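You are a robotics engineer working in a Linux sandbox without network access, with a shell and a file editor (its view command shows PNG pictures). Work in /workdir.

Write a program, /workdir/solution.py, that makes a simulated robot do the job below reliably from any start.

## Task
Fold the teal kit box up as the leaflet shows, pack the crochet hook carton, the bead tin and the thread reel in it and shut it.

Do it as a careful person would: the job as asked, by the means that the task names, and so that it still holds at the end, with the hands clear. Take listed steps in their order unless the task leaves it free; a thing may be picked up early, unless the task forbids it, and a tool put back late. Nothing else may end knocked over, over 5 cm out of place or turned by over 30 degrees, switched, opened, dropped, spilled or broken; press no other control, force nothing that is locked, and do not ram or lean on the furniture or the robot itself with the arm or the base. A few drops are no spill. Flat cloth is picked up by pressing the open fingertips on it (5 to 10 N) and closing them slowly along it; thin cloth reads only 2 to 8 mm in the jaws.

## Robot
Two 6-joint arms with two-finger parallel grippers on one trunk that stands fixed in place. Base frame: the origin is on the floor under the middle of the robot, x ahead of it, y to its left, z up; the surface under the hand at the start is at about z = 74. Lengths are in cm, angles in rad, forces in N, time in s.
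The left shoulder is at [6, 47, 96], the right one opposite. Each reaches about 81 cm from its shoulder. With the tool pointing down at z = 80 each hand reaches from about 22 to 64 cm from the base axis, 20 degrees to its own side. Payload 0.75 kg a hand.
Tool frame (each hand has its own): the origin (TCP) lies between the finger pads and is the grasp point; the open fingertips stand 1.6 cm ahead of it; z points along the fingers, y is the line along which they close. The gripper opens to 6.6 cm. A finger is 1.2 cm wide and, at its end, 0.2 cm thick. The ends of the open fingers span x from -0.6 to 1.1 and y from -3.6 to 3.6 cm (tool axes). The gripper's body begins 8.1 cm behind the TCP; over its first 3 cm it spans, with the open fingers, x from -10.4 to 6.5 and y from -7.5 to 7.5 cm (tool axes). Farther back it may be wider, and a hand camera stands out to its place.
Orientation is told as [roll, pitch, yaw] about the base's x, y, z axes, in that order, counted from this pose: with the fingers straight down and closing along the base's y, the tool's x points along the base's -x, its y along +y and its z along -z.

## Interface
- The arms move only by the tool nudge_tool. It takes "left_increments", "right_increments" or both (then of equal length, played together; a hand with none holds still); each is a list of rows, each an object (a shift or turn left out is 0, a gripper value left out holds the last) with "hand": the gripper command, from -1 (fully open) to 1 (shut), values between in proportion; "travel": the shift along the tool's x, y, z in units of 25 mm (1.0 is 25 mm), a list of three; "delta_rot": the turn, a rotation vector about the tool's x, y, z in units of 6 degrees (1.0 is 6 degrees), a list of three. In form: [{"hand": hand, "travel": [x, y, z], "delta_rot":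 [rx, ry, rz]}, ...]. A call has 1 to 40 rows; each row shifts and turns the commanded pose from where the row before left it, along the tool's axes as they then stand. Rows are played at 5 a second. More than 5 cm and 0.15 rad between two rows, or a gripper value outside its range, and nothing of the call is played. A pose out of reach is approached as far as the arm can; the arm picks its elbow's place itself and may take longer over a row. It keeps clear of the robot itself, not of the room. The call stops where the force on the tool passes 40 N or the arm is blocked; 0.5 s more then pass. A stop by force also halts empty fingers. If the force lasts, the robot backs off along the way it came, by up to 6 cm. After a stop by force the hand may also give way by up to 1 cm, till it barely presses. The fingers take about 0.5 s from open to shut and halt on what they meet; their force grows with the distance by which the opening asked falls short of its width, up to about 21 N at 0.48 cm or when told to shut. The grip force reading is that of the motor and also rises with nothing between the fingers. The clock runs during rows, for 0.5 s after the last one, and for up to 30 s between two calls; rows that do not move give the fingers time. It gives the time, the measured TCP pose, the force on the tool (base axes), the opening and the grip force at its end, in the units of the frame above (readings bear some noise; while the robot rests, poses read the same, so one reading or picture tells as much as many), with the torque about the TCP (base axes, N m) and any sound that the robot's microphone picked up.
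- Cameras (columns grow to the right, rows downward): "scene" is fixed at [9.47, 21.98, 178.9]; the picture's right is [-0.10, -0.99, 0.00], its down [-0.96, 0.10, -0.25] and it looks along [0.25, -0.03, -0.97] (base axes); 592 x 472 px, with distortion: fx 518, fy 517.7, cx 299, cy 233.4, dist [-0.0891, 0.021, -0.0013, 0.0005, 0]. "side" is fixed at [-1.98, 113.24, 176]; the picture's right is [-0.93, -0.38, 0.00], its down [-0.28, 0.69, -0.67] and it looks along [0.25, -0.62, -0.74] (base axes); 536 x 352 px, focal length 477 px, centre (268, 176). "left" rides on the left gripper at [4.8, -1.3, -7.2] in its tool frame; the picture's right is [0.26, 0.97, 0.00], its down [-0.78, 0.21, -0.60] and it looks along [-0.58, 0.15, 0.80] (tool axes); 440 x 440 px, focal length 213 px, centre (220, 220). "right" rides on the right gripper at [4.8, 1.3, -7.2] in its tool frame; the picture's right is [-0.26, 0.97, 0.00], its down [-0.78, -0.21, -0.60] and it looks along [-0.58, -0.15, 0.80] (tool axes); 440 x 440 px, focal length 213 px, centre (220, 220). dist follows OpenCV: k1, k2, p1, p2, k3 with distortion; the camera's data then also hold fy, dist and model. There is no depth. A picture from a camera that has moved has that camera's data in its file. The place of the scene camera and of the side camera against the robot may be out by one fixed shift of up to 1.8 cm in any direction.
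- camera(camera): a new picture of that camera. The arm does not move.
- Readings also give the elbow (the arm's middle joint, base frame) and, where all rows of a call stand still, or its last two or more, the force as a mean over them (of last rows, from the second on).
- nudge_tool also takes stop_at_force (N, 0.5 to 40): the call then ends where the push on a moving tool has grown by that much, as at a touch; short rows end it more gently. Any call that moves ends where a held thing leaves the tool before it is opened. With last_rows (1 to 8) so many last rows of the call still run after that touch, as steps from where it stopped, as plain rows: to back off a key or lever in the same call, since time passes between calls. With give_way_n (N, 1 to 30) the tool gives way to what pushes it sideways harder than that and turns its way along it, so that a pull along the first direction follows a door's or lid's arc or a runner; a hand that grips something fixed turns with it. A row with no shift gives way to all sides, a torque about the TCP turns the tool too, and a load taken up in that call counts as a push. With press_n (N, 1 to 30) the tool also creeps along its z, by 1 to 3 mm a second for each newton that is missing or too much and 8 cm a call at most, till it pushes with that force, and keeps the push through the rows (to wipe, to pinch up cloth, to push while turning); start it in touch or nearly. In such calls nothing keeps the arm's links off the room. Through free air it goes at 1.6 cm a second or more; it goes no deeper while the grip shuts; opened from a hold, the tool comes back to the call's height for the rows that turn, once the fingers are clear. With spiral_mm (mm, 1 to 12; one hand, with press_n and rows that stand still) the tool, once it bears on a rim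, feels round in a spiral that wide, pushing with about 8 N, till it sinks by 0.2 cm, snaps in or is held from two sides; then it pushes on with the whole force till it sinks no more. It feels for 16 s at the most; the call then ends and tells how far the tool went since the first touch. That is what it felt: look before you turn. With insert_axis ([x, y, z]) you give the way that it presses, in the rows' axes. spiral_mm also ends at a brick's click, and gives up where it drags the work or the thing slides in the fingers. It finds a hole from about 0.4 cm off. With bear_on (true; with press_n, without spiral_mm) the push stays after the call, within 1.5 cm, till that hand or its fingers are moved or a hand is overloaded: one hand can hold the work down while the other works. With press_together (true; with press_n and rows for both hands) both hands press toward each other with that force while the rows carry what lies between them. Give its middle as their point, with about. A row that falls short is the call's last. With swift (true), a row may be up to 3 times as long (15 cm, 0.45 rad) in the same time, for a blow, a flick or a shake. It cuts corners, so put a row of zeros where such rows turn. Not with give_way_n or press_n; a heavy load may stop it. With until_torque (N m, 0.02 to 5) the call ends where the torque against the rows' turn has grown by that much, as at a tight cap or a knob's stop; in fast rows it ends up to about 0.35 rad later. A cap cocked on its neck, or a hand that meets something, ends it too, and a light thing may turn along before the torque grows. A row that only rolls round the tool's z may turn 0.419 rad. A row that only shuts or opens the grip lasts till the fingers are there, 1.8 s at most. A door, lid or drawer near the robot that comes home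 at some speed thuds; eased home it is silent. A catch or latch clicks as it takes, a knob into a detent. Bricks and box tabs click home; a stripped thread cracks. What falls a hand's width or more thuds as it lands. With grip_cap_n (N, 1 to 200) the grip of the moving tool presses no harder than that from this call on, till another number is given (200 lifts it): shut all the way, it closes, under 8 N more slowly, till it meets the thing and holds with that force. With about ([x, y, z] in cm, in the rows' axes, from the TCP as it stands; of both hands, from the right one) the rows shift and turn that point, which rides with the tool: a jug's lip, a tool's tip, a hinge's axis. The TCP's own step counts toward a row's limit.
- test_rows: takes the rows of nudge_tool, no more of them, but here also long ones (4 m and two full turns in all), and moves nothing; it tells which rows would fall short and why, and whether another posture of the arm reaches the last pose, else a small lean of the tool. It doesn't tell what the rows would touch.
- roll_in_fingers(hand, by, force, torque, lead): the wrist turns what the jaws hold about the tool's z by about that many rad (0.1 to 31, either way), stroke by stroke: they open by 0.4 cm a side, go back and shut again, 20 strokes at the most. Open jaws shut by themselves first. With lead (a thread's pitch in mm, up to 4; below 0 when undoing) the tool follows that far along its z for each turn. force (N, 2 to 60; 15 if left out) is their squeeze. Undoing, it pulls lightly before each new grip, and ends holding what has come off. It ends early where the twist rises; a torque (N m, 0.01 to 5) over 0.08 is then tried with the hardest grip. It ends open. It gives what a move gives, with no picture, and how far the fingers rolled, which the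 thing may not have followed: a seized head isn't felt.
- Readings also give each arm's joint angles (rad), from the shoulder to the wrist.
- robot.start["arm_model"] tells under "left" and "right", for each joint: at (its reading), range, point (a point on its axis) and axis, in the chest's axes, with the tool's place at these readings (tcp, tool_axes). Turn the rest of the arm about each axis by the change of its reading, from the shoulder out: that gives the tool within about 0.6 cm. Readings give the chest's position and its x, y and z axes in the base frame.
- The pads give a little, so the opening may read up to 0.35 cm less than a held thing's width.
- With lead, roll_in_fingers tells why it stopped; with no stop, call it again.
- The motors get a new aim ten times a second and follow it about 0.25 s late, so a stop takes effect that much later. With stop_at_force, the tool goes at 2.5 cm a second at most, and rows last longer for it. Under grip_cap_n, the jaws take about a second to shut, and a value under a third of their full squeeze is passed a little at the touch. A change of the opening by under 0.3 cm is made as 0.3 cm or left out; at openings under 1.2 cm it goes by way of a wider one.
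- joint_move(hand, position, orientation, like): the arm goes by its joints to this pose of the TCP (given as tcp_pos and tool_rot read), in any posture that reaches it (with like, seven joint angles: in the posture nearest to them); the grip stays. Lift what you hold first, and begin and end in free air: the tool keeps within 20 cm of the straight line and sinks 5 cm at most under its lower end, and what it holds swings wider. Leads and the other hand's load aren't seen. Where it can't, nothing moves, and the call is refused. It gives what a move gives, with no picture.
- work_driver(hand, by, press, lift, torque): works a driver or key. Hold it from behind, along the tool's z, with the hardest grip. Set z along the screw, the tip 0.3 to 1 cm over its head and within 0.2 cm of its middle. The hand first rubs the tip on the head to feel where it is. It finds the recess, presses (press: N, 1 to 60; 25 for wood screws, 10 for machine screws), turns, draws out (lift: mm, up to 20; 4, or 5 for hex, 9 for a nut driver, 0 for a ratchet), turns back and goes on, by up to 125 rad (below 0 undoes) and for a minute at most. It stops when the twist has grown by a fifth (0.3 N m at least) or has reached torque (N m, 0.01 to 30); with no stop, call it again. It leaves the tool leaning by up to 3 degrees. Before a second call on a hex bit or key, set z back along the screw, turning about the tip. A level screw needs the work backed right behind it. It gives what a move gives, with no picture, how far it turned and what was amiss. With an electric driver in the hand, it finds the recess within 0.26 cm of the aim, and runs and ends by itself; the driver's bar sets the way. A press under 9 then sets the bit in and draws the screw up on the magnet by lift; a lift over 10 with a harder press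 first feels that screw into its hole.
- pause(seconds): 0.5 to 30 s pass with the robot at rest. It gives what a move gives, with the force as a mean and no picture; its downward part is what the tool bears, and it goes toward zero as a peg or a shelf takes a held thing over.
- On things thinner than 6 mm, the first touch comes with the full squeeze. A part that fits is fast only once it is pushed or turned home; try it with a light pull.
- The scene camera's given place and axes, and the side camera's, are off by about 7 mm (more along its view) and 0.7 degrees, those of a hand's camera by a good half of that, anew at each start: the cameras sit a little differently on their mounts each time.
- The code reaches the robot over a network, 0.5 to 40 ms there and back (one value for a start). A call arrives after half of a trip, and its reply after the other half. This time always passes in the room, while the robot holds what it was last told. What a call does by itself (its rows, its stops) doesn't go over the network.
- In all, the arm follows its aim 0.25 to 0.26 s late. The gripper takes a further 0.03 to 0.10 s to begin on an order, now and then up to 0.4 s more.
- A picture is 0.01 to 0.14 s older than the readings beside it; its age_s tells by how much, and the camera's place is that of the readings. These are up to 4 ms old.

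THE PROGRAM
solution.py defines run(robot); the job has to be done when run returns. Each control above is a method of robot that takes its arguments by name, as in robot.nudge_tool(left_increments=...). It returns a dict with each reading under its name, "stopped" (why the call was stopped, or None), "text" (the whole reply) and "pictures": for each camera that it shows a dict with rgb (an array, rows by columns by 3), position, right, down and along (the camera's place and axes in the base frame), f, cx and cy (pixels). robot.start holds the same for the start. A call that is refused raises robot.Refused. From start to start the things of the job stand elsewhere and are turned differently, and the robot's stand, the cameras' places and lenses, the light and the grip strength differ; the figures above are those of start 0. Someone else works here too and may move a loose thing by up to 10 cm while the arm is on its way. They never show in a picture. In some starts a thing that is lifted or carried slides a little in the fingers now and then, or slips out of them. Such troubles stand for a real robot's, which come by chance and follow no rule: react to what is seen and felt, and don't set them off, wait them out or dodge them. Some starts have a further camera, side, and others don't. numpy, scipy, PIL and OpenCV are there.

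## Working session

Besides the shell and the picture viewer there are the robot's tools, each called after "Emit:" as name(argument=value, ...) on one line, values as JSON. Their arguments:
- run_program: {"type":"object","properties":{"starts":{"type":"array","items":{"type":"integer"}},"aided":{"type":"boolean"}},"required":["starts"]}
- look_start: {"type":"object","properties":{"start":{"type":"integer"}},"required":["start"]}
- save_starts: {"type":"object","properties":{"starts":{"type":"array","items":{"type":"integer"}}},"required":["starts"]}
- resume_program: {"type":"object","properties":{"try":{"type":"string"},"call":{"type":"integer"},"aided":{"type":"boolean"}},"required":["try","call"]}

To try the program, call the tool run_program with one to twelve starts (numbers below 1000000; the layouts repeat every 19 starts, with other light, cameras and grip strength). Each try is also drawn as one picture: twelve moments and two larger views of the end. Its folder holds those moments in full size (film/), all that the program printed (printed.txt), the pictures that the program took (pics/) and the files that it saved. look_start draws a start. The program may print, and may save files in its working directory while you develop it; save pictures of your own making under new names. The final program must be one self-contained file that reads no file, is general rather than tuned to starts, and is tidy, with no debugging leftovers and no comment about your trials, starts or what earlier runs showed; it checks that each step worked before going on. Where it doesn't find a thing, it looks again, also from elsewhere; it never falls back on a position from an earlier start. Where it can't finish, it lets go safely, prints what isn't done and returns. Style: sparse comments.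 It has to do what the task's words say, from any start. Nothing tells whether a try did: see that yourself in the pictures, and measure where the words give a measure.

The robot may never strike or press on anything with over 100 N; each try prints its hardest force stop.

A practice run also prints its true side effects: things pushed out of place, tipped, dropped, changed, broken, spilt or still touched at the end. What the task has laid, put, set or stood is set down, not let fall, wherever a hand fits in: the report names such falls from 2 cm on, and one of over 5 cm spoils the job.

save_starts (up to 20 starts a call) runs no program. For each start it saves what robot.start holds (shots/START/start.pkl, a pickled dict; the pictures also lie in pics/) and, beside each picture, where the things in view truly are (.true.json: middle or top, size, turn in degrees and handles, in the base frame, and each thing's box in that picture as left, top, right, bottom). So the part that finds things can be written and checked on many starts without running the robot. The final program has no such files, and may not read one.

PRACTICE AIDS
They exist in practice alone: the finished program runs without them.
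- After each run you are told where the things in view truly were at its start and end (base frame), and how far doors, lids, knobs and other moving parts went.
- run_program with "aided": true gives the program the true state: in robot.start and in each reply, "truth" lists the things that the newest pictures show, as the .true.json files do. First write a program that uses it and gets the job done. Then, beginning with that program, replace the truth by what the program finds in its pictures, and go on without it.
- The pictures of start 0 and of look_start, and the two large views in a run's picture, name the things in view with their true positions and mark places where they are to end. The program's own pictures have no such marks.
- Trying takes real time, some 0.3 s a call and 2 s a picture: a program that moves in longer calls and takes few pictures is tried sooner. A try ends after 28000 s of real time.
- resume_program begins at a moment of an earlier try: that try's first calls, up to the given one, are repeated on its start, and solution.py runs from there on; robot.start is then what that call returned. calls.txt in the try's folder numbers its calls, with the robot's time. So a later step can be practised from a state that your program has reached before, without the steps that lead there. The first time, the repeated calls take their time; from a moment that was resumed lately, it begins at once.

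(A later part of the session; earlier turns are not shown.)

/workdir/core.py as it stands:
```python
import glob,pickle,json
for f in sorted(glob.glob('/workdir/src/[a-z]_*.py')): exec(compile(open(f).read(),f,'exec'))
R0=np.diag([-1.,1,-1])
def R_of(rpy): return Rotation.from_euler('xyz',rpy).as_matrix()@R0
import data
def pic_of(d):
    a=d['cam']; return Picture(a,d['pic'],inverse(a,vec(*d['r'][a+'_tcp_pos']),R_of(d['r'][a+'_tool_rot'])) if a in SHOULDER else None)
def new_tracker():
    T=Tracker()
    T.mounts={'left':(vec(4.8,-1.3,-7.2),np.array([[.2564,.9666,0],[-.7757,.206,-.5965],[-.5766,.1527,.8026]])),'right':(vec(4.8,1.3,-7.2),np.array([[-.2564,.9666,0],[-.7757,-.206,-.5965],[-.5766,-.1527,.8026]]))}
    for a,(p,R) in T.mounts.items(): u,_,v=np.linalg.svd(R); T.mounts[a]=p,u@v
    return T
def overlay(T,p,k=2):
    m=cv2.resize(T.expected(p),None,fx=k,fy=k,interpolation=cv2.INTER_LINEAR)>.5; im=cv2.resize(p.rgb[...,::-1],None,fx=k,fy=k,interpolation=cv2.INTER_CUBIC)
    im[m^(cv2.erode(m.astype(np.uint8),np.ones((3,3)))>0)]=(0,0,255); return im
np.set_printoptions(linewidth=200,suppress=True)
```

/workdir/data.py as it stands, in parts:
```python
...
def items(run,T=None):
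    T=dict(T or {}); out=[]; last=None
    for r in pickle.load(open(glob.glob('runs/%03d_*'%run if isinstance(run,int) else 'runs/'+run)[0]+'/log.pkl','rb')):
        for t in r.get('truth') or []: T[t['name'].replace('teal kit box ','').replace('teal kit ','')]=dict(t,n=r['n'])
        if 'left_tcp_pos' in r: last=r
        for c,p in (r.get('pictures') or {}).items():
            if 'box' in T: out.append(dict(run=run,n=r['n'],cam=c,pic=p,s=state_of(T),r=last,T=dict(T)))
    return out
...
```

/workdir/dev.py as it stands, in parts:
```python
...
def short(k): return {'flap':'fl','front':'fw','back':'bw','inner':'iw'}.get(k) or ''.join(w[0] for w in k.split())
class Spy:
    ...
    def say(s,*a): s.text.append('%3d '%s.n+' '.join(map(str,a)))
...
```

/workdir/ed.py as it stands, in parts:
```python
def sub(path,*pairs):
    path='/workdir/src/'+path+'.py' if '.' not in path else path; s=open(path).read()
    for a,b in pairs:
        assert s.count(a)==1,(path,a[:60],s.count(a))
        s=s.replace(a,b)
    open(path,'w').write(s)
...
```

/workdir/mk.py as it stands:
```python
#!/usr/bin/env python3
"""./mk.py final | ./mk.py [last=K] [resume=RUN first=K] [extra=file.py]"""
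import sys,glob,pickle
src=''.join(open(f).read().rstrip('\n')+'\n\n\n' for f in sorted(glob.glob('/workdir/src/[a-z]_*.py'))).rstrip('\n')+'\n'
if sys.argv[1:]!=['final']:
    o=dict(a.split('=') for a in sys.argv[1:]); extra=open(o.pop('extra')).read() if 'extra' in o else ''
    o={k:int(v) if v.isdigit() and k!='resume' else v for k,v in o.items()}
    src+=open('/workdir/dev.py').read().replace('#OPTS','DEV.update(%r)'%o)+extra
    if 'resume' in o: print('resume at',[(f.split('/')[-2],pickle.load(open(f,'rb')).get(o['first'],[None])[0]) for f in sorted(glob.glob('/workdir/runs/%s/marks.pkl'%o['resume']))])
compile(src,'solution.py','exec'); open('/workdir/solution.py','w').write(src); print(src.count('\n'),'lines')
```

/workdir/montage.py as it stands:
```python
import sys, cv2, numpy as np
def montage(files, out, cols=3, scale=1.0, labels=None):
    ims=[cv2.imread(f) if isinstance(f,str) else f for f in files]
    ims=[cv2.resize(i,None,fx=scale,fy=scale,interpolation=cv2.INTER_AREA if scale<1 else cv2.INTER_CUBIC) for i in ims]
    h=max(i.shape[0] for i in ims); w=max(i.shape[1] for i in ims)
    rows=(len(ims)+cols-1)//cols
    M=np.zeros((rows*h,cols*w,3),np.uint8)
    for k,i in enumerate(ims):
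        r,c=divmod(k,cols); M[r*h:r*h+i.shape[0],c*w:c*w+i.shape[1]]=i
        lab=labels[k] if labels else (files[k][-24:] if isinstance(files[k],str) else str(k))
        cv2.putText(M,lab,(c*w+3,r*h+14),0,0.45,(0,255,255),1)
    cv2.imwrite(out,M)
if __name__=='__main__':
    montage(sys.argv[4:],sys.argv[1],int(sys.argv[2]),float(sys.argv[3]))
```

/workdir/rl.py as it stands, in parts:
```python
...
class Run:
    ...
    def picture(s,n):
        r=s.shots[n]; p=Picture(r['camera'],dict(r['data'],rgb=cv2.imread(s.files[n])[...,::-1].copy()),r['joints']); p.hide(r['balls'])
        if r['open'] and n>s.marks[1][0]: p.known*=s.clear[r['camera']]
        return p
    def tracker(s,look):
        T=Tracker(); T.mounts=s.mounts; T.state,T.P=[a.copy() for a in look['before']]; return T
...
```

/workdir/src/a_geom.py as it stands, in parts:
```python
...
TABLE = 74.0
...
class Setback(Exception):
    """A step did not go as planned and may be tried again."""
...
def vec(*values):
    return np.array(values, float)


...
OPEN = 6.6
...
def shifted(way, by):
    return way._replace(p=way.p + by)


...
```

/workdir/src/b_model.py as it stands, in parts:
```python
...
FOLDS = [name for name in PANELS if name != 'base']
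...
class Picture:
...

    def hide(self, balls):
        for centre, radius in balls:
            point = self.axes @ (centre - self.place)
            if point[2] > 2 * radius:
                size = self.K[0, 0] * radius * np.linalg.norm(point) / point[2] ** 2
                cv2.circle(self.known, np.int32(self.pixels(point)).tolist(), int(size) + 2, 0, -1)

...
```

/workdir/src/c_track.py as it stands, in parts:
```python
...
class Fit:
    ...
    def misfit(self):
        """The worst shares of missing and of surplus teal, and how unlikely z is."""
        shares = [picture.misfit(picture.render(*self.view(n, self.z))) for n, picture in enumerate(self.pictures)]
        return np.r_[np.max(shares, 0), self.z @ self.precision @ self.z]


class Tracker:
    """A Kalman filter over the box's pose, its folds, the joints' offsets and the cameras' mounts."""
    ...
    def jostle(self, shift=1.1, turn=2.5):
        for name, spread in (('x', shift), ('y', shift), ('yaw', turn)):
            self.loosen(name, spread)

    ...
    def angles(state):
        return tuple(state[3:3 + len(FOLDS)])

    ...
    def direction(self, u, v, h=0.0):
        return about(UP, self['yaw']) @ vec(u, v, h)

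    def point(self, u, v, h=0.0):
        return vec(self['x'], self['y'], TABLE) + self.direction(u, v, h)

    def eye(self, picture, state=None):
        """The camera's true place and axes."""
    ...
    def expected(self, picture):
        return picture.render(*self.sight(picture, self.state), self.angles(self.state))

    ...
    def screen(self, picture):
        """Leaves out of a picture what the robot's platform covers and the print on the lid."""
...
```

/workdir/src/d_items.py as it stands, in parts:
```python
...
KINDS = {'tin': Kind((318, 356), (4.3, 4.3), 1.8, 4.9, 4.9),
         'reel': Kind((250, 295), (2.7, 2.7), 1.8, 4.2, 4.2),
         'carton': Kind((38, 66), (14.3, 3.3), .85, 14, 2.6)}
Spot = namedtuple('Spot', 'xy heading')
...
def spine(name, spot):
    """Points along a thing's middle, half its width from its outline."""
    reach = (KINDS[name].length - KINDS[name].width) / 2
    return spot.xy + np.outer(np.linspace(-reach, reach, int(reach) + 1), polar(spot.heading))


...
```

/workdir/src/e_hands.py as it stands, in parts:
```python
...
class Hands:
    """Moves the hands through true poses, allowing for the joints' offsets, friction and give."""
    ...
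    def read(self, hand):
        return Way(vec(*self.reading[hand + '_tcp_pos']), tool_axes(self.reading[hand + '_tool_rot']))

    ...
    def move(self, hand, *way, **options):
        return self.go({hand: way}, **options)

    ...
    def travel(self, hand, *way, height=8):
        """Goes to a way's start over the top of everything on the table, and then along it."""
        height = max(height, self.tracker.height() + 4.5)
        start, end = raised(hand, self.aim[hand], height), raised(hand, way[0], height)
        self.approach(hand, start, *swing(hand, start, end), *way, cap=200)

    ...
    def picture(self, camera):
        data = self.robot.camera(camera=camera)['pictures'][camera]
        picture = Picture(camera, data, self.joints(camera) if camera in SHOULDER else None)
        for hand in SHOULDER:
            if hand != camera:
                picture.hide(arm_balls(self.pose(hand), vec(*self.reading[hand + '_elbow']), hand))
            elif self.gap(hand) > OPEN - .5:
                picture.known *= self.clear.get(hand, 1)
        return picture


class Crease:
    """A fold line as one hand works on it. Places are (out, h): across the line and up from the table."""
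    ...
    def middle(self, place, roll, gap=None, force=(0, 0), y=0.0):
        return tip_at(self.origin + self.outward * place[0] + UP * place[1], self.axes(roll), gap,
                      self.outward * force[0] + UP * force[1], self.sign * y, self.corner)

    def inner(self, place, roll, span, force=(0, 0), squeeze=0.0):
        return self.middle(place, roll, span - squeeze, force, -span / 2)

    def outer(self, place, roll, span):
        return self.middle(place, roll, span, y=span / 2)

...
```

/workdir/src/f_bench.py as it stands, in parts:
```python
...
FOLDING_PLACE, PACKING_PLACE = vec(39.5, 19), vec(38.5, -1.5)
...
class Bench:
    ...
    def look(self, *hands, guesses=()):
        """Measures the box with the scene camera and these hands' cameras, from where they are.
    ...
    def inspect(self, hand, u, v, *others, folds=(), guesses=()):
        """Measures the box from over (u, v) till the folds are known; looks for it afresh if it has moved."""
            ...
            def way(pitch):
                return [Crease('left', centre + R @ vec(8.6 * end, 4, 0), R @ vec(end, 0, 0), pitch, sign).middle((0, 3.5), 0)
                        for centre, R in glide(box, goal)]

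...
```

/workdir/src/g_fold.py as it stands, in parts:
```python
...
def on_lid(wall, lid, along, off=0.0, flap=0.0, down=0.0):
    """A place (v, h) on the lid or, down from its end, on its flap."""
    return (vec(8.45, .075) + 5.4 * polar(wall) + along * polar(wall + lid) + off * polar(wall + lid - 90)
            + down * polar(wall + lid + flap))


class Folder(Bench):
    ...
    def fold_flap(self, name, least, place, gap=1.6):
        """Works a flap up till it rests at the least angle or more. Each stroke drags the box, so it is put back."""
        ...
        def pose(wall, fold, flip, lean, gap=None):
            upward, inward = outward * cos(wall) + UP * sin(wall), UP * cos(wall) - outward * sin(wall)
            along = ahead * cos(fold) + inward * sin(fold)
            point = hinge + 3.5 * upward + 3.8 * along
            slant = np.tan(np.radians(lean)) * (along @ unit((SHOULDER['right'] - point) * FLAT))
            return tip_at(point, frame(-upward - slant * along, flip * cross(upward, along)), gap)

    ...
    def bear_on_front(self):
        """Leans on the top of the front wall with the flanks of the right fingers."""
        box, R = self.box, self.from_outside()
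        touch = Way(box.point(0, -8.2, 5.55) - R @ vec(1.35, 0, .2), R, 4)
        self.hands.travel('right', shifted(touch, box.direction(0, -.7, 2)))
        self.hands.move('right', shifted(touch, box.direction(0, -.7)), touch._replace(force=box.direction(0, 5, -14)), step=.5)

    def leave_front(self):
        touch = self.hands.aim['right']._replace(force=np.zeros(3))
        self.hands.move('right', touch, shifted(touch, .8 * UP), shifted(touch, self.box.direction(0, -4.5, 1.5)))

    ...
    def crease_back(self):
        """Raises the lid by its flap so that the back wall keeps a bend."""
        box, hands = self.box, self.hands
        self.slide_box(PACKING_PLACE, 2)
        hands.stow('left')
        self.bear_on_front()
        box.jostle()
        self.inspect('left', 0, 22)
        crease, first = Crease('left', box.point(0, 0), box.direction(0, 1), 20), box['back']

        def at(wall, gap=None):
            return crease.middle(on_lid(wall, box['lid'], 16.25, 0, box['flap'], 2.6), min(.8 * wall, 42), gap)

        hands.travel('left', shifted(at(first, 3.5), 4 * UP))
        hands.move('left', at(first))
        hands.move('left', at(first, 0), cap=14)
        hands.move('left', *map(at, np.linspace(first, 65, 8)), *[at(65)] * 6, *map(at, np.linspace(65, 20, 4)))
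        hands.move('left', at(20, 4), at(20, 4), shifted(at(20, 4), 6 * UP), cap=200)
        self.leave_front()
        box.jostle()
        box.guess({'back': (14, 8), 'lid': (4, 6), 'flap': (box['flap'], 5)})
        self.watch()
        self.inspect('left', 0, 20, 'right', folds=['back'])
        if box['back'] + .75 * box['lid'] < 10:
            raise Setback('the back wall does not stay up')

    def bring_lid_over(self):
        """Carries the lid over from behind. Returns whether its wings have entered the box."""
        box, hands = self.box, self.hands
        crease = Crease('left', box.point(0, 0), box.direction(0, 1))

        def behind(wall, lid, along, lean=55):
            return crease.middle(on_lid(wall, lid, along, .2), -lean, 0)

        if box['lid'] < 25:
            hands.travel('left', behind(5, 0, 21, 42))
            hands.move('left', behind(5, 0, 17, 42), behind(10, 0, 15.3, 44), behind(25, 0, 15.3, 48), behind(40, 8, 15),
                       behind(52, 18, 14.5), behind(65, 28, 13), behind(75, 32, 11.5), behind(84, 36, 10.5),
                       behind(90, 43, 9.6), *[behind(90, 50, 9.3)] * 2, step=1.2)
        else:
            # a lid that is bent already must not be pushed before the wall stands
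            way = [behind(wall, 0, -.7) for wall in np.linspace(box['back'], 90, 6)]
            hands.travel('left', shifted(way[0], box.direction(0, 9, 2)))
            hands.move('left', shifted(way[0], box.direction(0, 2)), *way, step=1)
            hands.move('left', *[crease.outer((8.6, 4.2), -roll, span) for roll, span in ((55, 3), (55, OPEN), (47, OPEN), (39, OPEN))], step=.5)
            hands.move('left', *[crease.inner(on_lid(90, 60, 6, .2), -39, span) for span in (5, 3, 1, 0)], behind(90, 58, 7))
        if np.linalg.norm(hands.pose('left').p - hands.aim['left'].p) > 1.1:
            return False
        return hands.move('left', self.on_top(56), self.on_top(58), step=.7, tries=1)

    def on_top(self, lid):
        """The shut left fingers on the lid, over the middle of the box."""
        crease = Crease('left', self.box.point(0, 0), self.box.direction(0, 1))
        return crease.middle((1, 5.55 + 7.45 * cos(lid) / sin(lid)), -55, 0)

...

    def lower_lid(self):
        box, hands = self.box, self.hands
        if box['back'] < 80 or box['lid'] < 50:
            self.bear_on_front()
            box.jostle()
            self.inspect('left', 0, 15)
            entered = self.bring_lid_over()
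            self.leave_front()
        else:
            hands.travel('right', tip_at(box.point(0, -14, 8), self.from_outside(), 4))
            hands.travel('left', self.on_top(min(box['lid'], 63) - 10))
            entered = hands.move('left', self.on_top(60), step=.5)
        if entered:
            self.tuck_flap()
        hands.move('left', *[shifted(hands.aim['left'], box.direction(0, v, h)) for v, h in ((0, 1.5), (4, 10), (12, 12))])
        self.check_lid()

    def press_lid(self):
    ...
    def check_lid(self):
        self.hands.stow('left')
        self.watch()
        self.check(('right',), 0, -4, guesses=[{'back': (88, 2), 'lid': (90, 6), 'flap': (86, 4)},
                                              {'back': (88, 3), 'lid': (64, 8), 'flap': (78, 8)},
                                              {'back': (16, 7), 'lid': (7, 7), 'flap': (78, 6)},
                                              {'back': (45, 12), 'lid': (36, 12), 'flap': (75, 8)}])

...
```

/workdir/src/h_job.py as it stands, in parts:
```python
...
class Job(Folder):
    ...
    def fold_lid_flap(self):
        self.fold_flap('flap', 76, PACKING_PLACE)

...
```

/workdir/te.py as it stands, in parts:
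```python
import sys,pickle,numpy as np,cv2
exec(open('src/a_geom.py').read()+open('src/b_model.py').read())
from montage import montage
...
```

View /workdir/v/m.png

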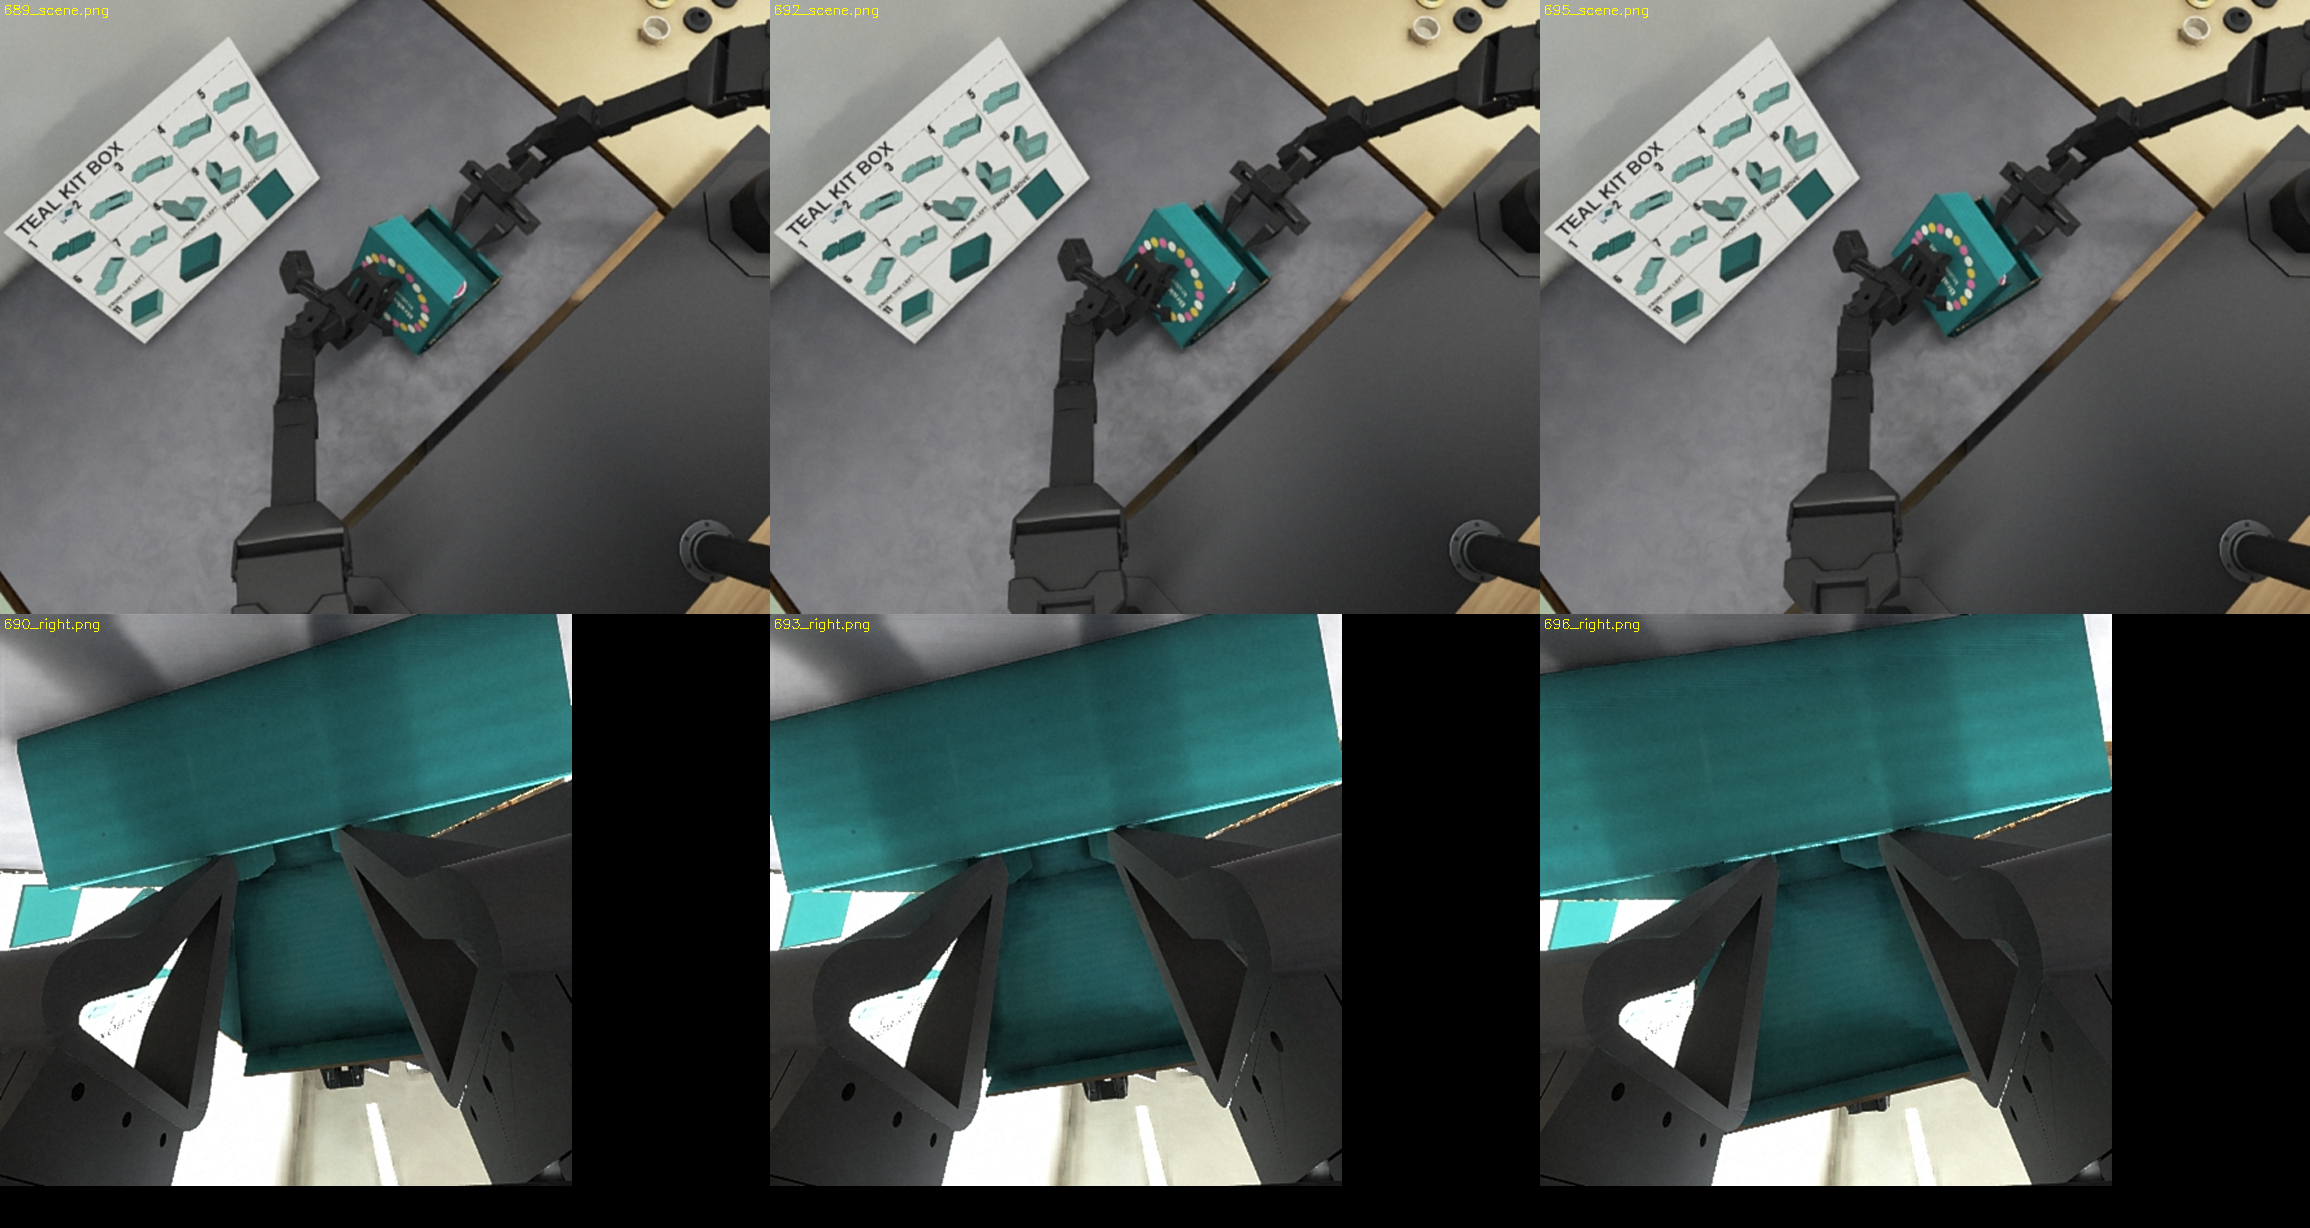

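```bash
cd /workdir
python3 - <<'E'
from rl import *
for run,n in (('060_start48',625),('060_start46',611),('060_start49',635)):
    R=Run(run); look=[l for l in R.looks if l['n']==n][-1]; T=R.tracker(look); P=[R.picture(k) for k in look['pictures']]
    for p in P:
        things={'tin':Spot(T.point(-3.8,-2)[:2],0),'reel':Spot(T.point(3.8,-2.2)[:2],0),'carton':Spot(T.point(0,3.5)[:2],0)}
        p.hide([(vec(*xy, TABLE + 1), KINDS[name].width / 2 + .5) for name, spot in things.items() for xy in spine(name, spot)])
        T.screen(p); m=T.expected(p); print(run,p.camera,np.round(p.misfit(m),2),(m*p.known).sum())
        if run=='060_start48':
            im=p.rgb.copy(); im[(m*p.known>.5)&(p.teal<.3)]=(255,0,0); im=(im*(.5+.5*p.known[...,None])).astype(np.uint8); cv2.imwrite('v/q_%s.png'%p.camera,im[...,::-1])
E
python3 montage.py v/m.png 2 1.8 v/q_scene.png v/q_left.png
```

```text
060_start48 scene [0.18 0.  ] 3507.3882
060_start48 left [0.02 0.01] 46877.836
060_start46 scene [0.14 0.  ] 2983.298
060_start46 left [0.02 0.12] 48068.71
060_start49 scene [0.14 0.  ] 5392.283
060_start49 left [0.03 0.11] 41468.113
```

View /workdir/v/m.png

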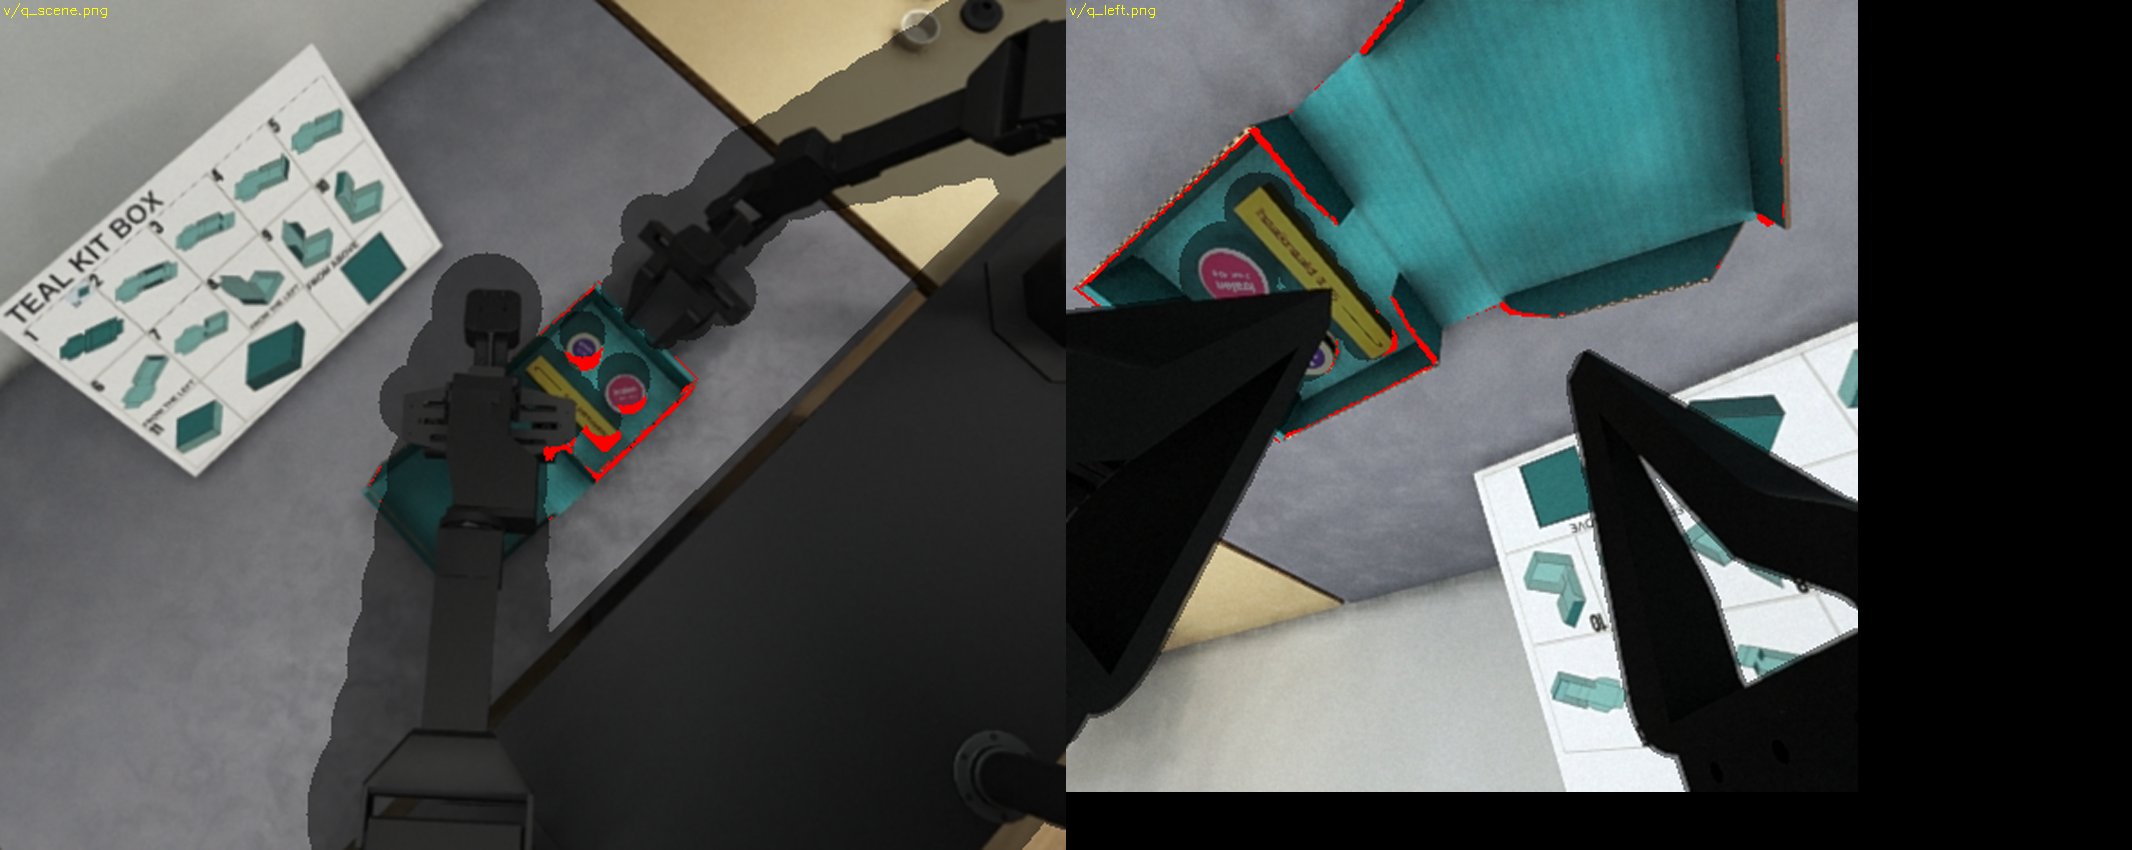

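```bash
cd /workdir && PYTHONPATH=. python3 - <<'E'
from ed import sub
sub('src/b_model.py',("""    def hide(self, balls):
        for centre, radius in balls:
            point = self.axes @ (centre - self.place)""","""    def hide(self, balls, place, axes):
        for centre, radius in balls:
            point = axes @ (centre - place)"""))
sub('src/e_hands.py',("vec(*self.reading[hand + '_elbow']), hand))","vec(*self.reading[hand + '_elbow']), hand), *self.tracker.eye(picture))"))
sub('src/f_bench.py',("for xy in spine(name, spot)])\n","for xy in spine(name, spot)], *box.eye(picture))\n"))
sub('rl.py',("p.hide(r['balls'])","T=Tracker(); T.mounts=s.mounts; T.state=r['state']; p.hide(r['balls'],*T.eye(p))"))
s=open('src/g_fold.py').read()
a=s.index("    def bring_lid_over(self):"); b=s.index("    def on_top(self, lid):")
s=s[:a]+'''    def bring_lid_over(self):
        """Carries the lid over from behind. Returns whether its wings have entered the box."""
        box, hands = self.box, self.hands
        crease = Crease('left', box.point(0, 0), box.direction(0, 1))

        def behind(wall, lid, along, lean=55):
            return crease.middle(on_lid(wall, lid, along, .2), -lean, 0)

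        # the wall must stand before the lid is bent, or the wings land on the back ears
        hands.travel('left', behind(5, 0, 21, 42))
        hands.move('left', behind(5, 0, 17, 42), behind(10, 0, 15.3, 44), behind(25, 0, 15.3, 48), behind(40, 8, 14),
                   behind(50, 14, 10), behind(58, 10, 4), *[behind(wall, 0, -.7) for wall in (66, 78, 90, 90)], step=1.2)
        hands.move('left', *[crease.outer((8.6, 4.2), -roll, span) for roll, span in ((55, 3), (55, OPEN), (47, OPEN), (39, OPEN))], step=.5)
        hands.move('left', *[crease.inner(on_lid(90, 60, 6, .2), -39, span) for span in (5, 3, 1, 0)], behind(90, 58, 7))
        if np.linalg.norm(hands.pose('left').p - hands.aim['left'].p) > 1.1:
            return False
        return hands.move('left', self.on_top(56), self.on_top(58), step=.7, tries=1)

'''+s[b:]
open('src/g_fold.py','w').write(s)
sub('src/g_fold.py',("""        if box['back'] < 80 or box['lid'] < 50:
            self.bear_on_front()
            box.jostle()
            self.inspect('left', 0, 15)
            entered = self.bring_lid_over()
            self.leave_front()
        else:""","""        if box['back'] < 80 or box['lid'] < 50:
            if not self.lid_is_lifted():
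                self.crease_back()
            self.bear_on_front()
            box.jostle()
            self.inspect('left', 0, 15)
            entered = self.bring_lid_over()
            if not entered:
                self.leave_lid()
            self.leave_front()
        else:"""),
("""        hands.move('left', *[shifted(hands.aim['left'], box.direction(0, v, h)) for v, h in ((0, 1.5), (4, 10), (12, 12))])
        self.check_lid()
""","""            self.leave_lid()
        self.check_lid()
"""),
("""    def lower_lid(self):""","""    def leave_lid(self):
        here = self.hands.aim['left']
        self.hands.move('left', *[shifted(here, self.box.direction(0, v, h)) for v, h in ((0, 1.5), (4, 10), (12, 12))])

    def lower_lid(self):"""),
("""            entered = hands.move('left', self.on_top(60), step=.5)
""","""            hands.move('left', self.on_top(60), step=.5)
            entered = True
"""),
("""        if box['back'] + .75 * box['lid'] < 10:
            raise Setback('the back wall does not stay up')
""","""        if not self.lid_is_lifted():
            raise Setback('the back wall does not stay up')

    def lid_is_lifted(self):
        return self.box['back'] + .75 * self.box['lid'] >= 10
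"""))
sub('src/h_job.py',("self.fold_flap('flap', 76, PACKING_PLACE)","# no farther than need be: its spring holds the lid shut\n        self.fold_flap('flap', 68, PACKING_PLACE, 2.8)"))
E
cat > x_jam.py <<'E'

def snap(self,tag):
    self.hands.picture('scene'); self.hands.picture('right'); SPY.say('SNAP',tag,' '.join('%s=%.1f'%(short(k),SPY.T[k]['now']) for k in FOLDS if k in SPY.T and SPY.T[k]['n']>=SPY.n-1),SPY.angles().split('box')[-1])
_mv=Hands.move
def mv(self,hand,*way,**o):
    if SPY.tag=='bring_lid_over' and len(way)>8:
        for part in (way[:4],way[4:5],way[5:6],way[6:7],way[7:]):
            r=_mv(self,hand,*part,**o); snap(SPY.job,'')
        return r
    r=_mv(self,hand,*way,**o)
    if SPY.tag in('bring_lid_over','tuck_flap'): snap(SPY.job,'')
    return r
Hands.move=mv
E
./mk.py 'resume=060_start48' first=12 extra=x_jam.py; sed -n '/def lower_lid/,/def press_lid/p' src/g_fold.py
```

```text
resume at [('060_start48', 617)]
1915 lines
    def lower_lid(self):
        box, hands = self.box, self.hands
        if box['back'] < 80 or box['lid'] < 50:
            if not self.lid_is_lifted():
                self.crease_back()
            self.bear_on_front()
            box.jostle()
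            self.inspect('left', 0, 15)
            entered = self.bring_lid_over()
            if not entered:
                self.leave_lid()
            self.leave_front()
        else:
            hands.travel('right', tip_at(box.point(0, -14, 8), self.from_outside(), 4))
            hands.travel('left', self.on_top(min(box['lid'], 63) - 10))
            hands.move('left', self.on_top(60), step=.5)
            entered = True
        if entered:
            self.tuck_flap()
            self.leave_lid()
        self.check_lid()

    def press_lid(self):
```

Emit:
resume_program(try="060_start48", call=617, aided=true)

```text
start 48: the program ran to its end; ended at 1285 s after 226 calls; force stops 0; side effects: none; picture: runs/062_start48/film.png
truly, at the start (base frame, cm): teal kit box middle [47.3, 21.6, 74.1], turned 9.0 degrees; crochet hook carton middle [46.5, -18.3, 74.8], turned -16.0 degrees; teal kit box inside top [47.3, 21.7, 74.2], turned 9.0 degrees; bead tin middle [31.2, -8.3, 74.9], turned -99.0 degrees; thread reel middle [49.9, -4.6, 74.9], turned -127.0 degrees; teal kit box back wall middle [45.5, 32.6, 74.1], turned to -0.0 degrees (shut 90.0, open 0.0); teal kit box left back ear middle [34.4, 30.8, 74.1], turned to 0.0 degrees (shut 90.0, open 0.0); teal kit box left side middle [36.1, 19.8, 74.1], turned to -0.0 degrees (shut 90.0, open 0.0); teal kit box right back ear middle [56.7, 34.3, 74.1], turned to 0.0 degrees (shut 90.0, open 0.0); teal kit box right side middle [58.5, 23.4, 74.1], turned to -0.0 degrees (shut 90.0, open 0.0); teal kit box lid middle [43.8, 43.3, 74.1], turned to 0.0 degrees (shut 90.0, open 0.0); teal kit box front wall middle [49.1, 10.6, 74.1], turned to -0.0 degrees (shut 90.0, open 0.0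); teal kit box left lid wing middle [33.5, 42.0, 74.1], turned to 0.0 degrees (shut 90.0, open 0.0); teal kit box left front ear middle [37.9, 8.8, 74.1], turned to -0.0 degrees (shut 90.0, open 0.0); teal kit box wall top middle [49.5, 7.7, 74.1], turned to -0.0 degrees (shut 90.0, open 0.0); teal kit box right lid wing middle [54.0, 45.3, 74.1], turned to 0.0 degrees (shut 90.0, open 0.0)
truly, at the end (base frame, cm): teal kit box middle [39.5, -7.2, 74.1], turned -13.0 degrees; crochet hook carton middle [40.9, -2.4, 75.0], turned -14.0 degrees; teal kit box inside top [39.5, -7.1, 74.2], turned -13.0 degrees; bead tin middle [36.1, -7.0, 75.1], turned -139.0 degrees; thread reel middle [43.4, -9.2, 75.1], turned 174.0 degrees; teal kit box lid flap middle [38.4, -12.0, 88.0], turned to 89.8 degrees (shut 90.0, open 0.0); teal kit box wall top middle [37.6, -15.3, 79.5], turned to 94.8 degrees (shut 90.0, open 0.0); small bead cup middle [44.0, -68.5, 75.3], turned -90.0 degrees; teal kit box front wall middle [37.6, -15.5, 76.8], turned to 89.5 degrees (shut 90.0, open 0.0); teal kit box left front ear middle [32.1, -14.0, 76.8], turned to 89.6 degrees (shut 90.0, open 0.0); teal kit box inner wall middle [37.7, -15.0, 76.8], turned to 84.4 degrees (shut 90.0, open 0.0); cone seat middle [40.0, -78.0, 75.1], turned -90.0 degrees; lime thread cone middle [49.0, -77.0, 79.9], turned -90.0 degrees; teal kit box left lid wing middle [31.7, -4.2, 83.2], turned to 90.2 degrees (shut 90.0, open 0.0); teal kit box lid middle [40.1, -4.5, 84.6], turned to 57.2 degrees (shut 90.0, open 0.0); teal kit box right lid wing middle [47.8, -8.0, 83.2], turned to 90.4 degrees (shut 90.0, open 0.0)
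truly, parts that move: teal kit box back wall turns from 90 (shut) to 0 (open) degrees: -0 at the start, -0 to 90.5 on the way, 83.4 at the end; teal kit box left back ear turns from 90 (shut) to 0 (open) degrees: 0 at the start, 0 to 93.6 on the way, 89.3 at the end; teal kit box left side turns from 90 (shut) to 0 (open) degrees: -0 at the start, -0 to 89.8 on the way, 89.8 at the end; teal kit box right back ear turns from 90 (shut) to 0 (open) degrees: 0 at the start, 0 to 94 on the way, 89.5 at the end; teal kit box right side turns from 90 (shut) to 0 (open) degrees: -0 at the start, -0 to 91.2 on the way, 90.9 at the end; teal kit box lid turns from 90 (shut) to 0 (open) degrees: 0 at the start, 0 to 91.4 on the way, 57.2 at the end; teal kit box front wall turns from 90 (shut) to 0 (open) degrees: -0 at the start, -0 to 90.6 on the way, 89.5 at the end; teal kit box left lid wing turns from 90 (shut) to 0 (open) degrees: 0 at the start, 0 to 91.1 on the way, 90.2 at the end
resumed 060_start48 0.08
Stopped, as the lid does not stay shut. Not done: shut the lid.
12@617 calls 843 637s

fw=90 t=95 iw=84 bw=83 l=57 fl=90 ns=90 nw=90 nfe=90 nbe=89 fs=91 fw=90 fbe=90 box [39.5, -7.2, 74.1] -13.0 t0
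```

```bash
cd /workdir; grep -v "\. travel" runs/062_start48/trace.txt | grep -v BLIND | sed 's/fw=9[01][.0-9]* t=9[0-9.]* iw=8[0-9.]* //; s/ nfe=[0-9.]*//; s/ ffe=[0-9.]*//' | cut -c1-200 | head -64
```

```text
617 == 12 shut the lid
620   SEE sr q0.06 0.00 2 c202 (38.4 -1.4 -0) d(0.09 -0.34 -0.4) bw 11~4 l 6~5[15] fl 81~4[81] 
620   SEE sr q0.05 0.00 16 c215 (38.4 -1.4 -1) d(0.10 -0.31 -0.5) bw 4~4 l 15~6[15] fl 80~5[81] 
620 bear_on_front
621   MISS right [ 0.11 -0.28 -0.55] 0.7
622   . bear_on_front  R8 (-0.00 -6.64 5.75) g4.01/0 F[-5, -16, 26] bw=6 l=15 fl=81 ns=90 nbe=89 fs=91 fw=90 fbe=91 box [38.3, -1.1, 74.1] 0.0 t0
625   SEE sl q0.09 0.00 2 c366 (38.6 -1.3 -0) d(0.29 -0.28 -0.3) bw 9~2[6] l 9~3[15] fl 82~1[81] 
625 bring_lid_over
627   . bring_lid_over  L18 (0.04 22.08 13.63) g0.00/25 F[0, 0, -8] l=32 fl=81 ns=90 nw=91 fs=91 fw=90 fbe=91 box [38.3, -0.9, 74.1] 0.0 t0
629 SNAP  l=31.6 fl=80.8 ns=89.8 nw=91.1 fs=91.2 fw=90.5 fbe=91.3  [38.3, -0.9, 74.1] 0.0 t0
630   . bring_lid_over  L5 (0.06 16.60 12.96) g0.00/25 F[-8, 5, 4] bw=33 l=40 fl=81 ns=90 nw=91 fs=91 fw=90 box [38.3, -0.9, 74.1] 0.0 t0
632 SNAP  bw=32.6 l=40.2 fl=80.8 ns=89.8 nw=91.1 fs=91.2 fw=90.5  [38.3, -0.9, 74.1] 0.0 t0
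633   . bring_lid_over  L5 (0.01 13.34 8.00) g0.00/25 F[-7, 7, 4] bw=42 l=43 fl=81 nw=91 nbe=89 fw=90 fbe=91 box [38.3, -0.9, 74.1] 0.0 t0
635 SNAP  bw=42.1 l=42.9 fl=80.8 nw=91.1 nbe=89.3 fw=90.5 fbe=91.3  [38.3, -0.9, 74.1] 0.0 t0
636   . bring_lid_over  L4 (0.24 10.90 4.32) g0.00/25 F[-7, 6, 5] bw=66 l=20 nw=91 nbe=89 fs=91 fw=90 fbe=91 box [38.3, -0.9, 74.1] 0.0 t0
638 SNAP  bw=65.3 l=19.6 nw=91.1 nbe=89.3 fs=91.2 fw=90.5 fbe=91.3  [38.3, -0.9, 74.1] 0.0 t0
639   . bring_lid_over  L3 (0.21 8.97 4.50) g0.00/26 F[-6, 8, 6] bw=90 l=20 ns=90 nbe=90 fs=91 fw=90 fbe=91 box [38.3, -0.9, 74.1] 0.0 t0
641 SNAP  bw=89.8 l=20.2 ns=89.8 nbe=89.6 fs=91.2 fw=90.5 fbe=91.3  [38.3, -0.9, 74.1] 0.0 t0
642   . bring_lid_over  L11 (0.36 6.22 6.07) g6.60/0 F[-2, 3, -4] bw=90 l=55 fl=81 nw=91 nbe=94 fw=90 fbe=94 box [38.6, -2.3, 74.1] -3.0 t0
644 SNAP  bw=90.5 l=54.9 fl=80.8 nw=91.1 nbe=93.6 fw=90.5 fbe=94.0  [38.6, -2.3, 74.1] -3.0 t0
645   . bring_lid_over  L8 (0.05 2.93 8.98) g0.00/26 F[0, -1, 5] bw=90 l=44 fl=82 nw=91 nbe=92 fw=90 fbe=93 box [38.6, -3.5, 74.1] -4.0 t0
647 SNAP  bw=90.5 l=44.0 fl=82.0 nw=91.1 nbe=91.7 fw=90.5 fbe=92.6  [38.6, -3.5, 74.1] -4.0 t0
648   . bring_lid_over  L4 (0.07 1.19 9.99) g0.00/26 F[-8, 8, 5] bw=90 l=48 fl=82 ns=90 nw=91 nbe=92 fw=90 box [38.6, -3.5, 74.1] -4.0 t0
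650 SNAP  bw=90.5 l=48.3 fl=82.0 ns=89.8 nw=91.1 nbe=91.6 fw=90.5  [38.6, -3.5, 74.1] -4.0 t0
651   .   R8 (-0.24 -11.04 7.25) g4.00/0 F[9, 6, -9] bw=90 l=49 fl=82 nw=91 nbe=92 fw=90 fbe=92 box [38.6, -3.5, 74.1] -4.0 t0
651 tuck_flap
652   . tuck_flap  R5 (0.08 -12.63 11.27) g4.00/0 F[-2, -2, -8] bw=90 l=49 fl=82 nw=91 nbe=92 fw=90 fbe=92 box [38.6, -3.5, 74.1] -4.0 t0
654 SNAP  fw=89.5 t=95.2 iw=84.1 bw=90.5 l=49.0 fl=82.0 nw=91.1 nbe=91.6 fw=90.5 fbe=92.5  [38.6, -3.5, 74.1] -4.0 t0
655   . tuck_flap  L3 (0.08 1.07 8.89) g0.00/26 F[-7, 7, 6] bw=90 l=57 fl=82 ns=90 nw=91 nbe=91 fw=90 fbe=92 box [38.6, -3.5, 74.1] -4.0 t0
657 SNAP  fw=89.5 t=95.2 iw=84.1 bw=90.5 l=56.9 fl=82.0 ns=89.8 nw=91.1 nbe=91.2 fw=90.5 fbe=92.5  [38.6, -3.5, 74.1] -4.0 t0
659   SEE sr q0.14 0.14 40 c591 (38.9 -3.3 -4) d(0.27 0.20 -0.5) bw 82~1[90] l 75~1[57] fl 69~1[82] 
660   . tuck_flap  R9 (0.18 -6.65 8.43) g4.00/0 F[-8, -8, 4] bw=90 l=57 fl=104 nw=91 nbe=91 fw=90 fbe=92 box [38.6, -3.5, 74.1] -4.0 t0
662 SNAP  fw=89.5 t=95.1 iw=84.1 bw=90.5 l=57.3 fl=103.7 nw=91.1 nbe=91.2 fw=90.5 fbe=92.5  [38.7, -3.5, 74.1] -4.0 t0
663   . tuck_flap  L6 (0.35 0.81 7.19) g0.00/25 F[-5, 6, 5] R6 (0.03 -7.55 5.88) g4.00/0 F[3, 2, 4] bw=88 l=77 fl=134 nw=91 nbe=90 fw=90 fbe=92 box [39.0, -5.4, 74.1] -8.0 t0
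664   . tuck_flap  R5 (0.14 -13.95 12.15) g4.00/0 F[9, 5, -7] fw=90 t=95 bw=88 l=78 fl=94 ns=90 nw=91 nbe=90 fs=91 fw=90 fbe=92 box [39.0, -5.4, 74.1] -8.0 t0
666 SNAP  fw=89.5 t=95.1 bw=87.5 l=78.5 fl=94.3 ns=89.8 nw=91.1 nbe=90.5 fs=91.1 fw=90.5 fbe=92.5  [39.0, -5.4, 74.1] -8.0 t0
667   . tuck_flap  L4 (0.26 0.89 5.80) g0.00/26 F[-4, 4, 6] fw=90 t=95 bw=90 l=88 fl=92 ns=90 nw=91 nbe=90 fs=91 fw=90 fbe=92 box [39.0, -5.4, 74.1] -8.0 t0
669 SNAP  fw=89.5 t=95.1 bw=89.9 l=88.3 fl=91.7 ns=89.8 nw=91.1 nbe=90.5 fs=91.1 fw=90.5 fbe=92.3  [39.0, -5.4, 74.1] -8.0 t0
670   .   L11 (-0.05 13.01 17.39) g0.00/26 F[11, -7, -4] bw=50 l=48 fl=90 nw=91 nbe=89 fs=91 fw=90 box [39.0, -5.4, 74.1] -8.0 t0
674   SEE sr q0.14 0.00 9 c224 (39.0 -5.5 -7) d(0.03 -0.13 0.8) bw 55~3[50] l 40~3[48] fl 86~4[90] 
675   .   L3 (-16.43 48.38 22.32) g6.60/0 F[-8, 1, -4] fl=90 ns=90 nw=91 fs=91 box [39.0, -5.4, 74.1] -8.0 t0
676   .   R3 (3.07 -32.38 16.02) g6.60/0 F[-10, 1, 0] fl=90 ns=90 nw=91 fs=91 box [39.0, -5.4, 74.1] -8.0 t0
678   SEE sr q0.19 0.00 54 c269 (39.0 -5.7 -8) d(0.02 -0.30 0.1) bw 52~2[50] l 41~3[48] fl 87~3[90] 
678   SEE sr q0.18 0.00 4 c217 (39.0 -5.6 -8) d(0.03 -0.20 0.2) bw 53~3[50] l 42~3[48] fl 86~4[90] 
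678 bear_on_front
679   MISS right [ 0.05 -0.   -0.65] 1.4
680   . bear_on_front  R8 (0.07 -6.84 5.80) g4.00/0 F[-7, -13, 23] bw=50 ns=90 nw=91 nbe=89 fs=91 fw=90 fbe=90 box [39.0, -5.4, 74.1] -8.0 t0
683   SEE sl q0.20 0.00 2 c404 (39.4 -5.5 -7) d(0.40 -0.20 1.0) fw 90~3[91] t 93~10[96] iw 87~10[84] bw 49~2[50] l 50~2[48] fl 90~3[90] ns 88~2[90] nw 82~1[91] nfe 90~9[90] nbe 89~10[89] fs 95~4[91] f
683 bring_lid_over
685   . bring_lid_over  L18 (-0.30 22.07 13.51) g0.00/26 F[1, 0, -7] bw=50 l=48 fl=90 ns=90 nw=91 fs=91 fw=90 box [39.0, -5.3, 74.1] -8.0 t0
687 SNAP  bw=49.9 l=47.5 fl=89.8 ns=89.8 nw=91.1 fs=91.1 fw=90.4  [39.0, -5.3, 74.1] -8.0 t0
688   . bring_lid_over  L5 (-0.15 16.33 12.86) g0.00/25 F[-9, 5, 4] bw=50 l=48 fl=90 ns=90 nw=91 fs=91 fw=90 box [39.0, -5.3, 74.1] -8.0 t0
690 SNAP  bw=49.9 l=47.5 fl=89.8 ns=89.8 nw=91.1 fs=91.1 fw=90.4  [39.0, -5.2, 74.1] -8.0 t0
691   . bring_lid_over  L5 (-0.10 13.10 8.10) g0.00/26 F[-8, 6, 5] bw=50 l=48 nw=91 nbe=89 fs=91 fw=90 fbe=90 box [39.0, -5.2, 74.1] -8.0 t0
693 SNAP  bw=49.9 l=47.5 nw=91.1 nbe=89.1 fs=91.1 fw=90.4 fbe=90.2  [39.0, -5.2, 74.1] -8.0 t0
694   . bring_lid_over  L4 (-0.01 10.75 4.30) g0.00/25 F[-7, 7, 5] bw=67 l=49 nw=91 nbe=89 fs=91 fw=90 fbe=90 box [39.0, -5.2, 74.1] -8.0 t0
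696 SNAP  bw=65.9 l=48.1 nw=91.0 nbe=89.1 fs=91.1 fw=90.4 fbe=90.2  [39.0, -5.2, 74.1] -8.0 t0
697   . bring_lid_over  L3 (0.06 8.80 4.42) g0.00/26 F[-10, 8, 5] bw=90 l=48 fl=90 nbe=90 fs=91 fw=90 fbe=90 box [39.0, -5.2, 74.1] -8.0 t0
699 SNAP  bw=90.4 l=47.9 fl=89.6 nbe=90.0 fs=91.1 fw=90.4 fbe=90.2  [39.0, -5.2, 74.1] -8.0 t0
700   . bring_lid_over  L11 (-0.17 6.13 6.02) g6.58/0 F[-7, 7, 1] bw=87 l=65 fl=89 nw=91 nbe=90 fw=90 fbe=91 box [39.1, -5.7, 74.1] -9.0 t0
702 SNAP  bw=87.0 l=65.7 fl=89.2 nw=91.0 nbe=89.5 fw=90.4 fbe=91.2  [39.1, -5.7, 74.1] -9.0 t0
703   . bring_lid_over  L8 (-0.20 2.81 8.93) g0.00/26 F[2, -1, 4] bw=84 l=60 fl=90 nw=91 nbe=90 fw=90 fbe=92 box [39.1, -7.1, 74.1] -11.0 t0
705 SNAP  bw=84.1 l=60.0 fl=89.7 nw=91.0 nbe=90.0 fw=90.4 fbe=91.6  [39.1, -7.1, 74.1] -11.0 t0
706   . bring_lid_over  L4 (-0.14 1.08 9.78) g0.00/25 F[-7, 8, 4] bw=84 l=62 fl=90 nw=91 nbe=89 fw=90 fbe=91 box [39.1, -7.1, 74.1] -11.0 t0
```

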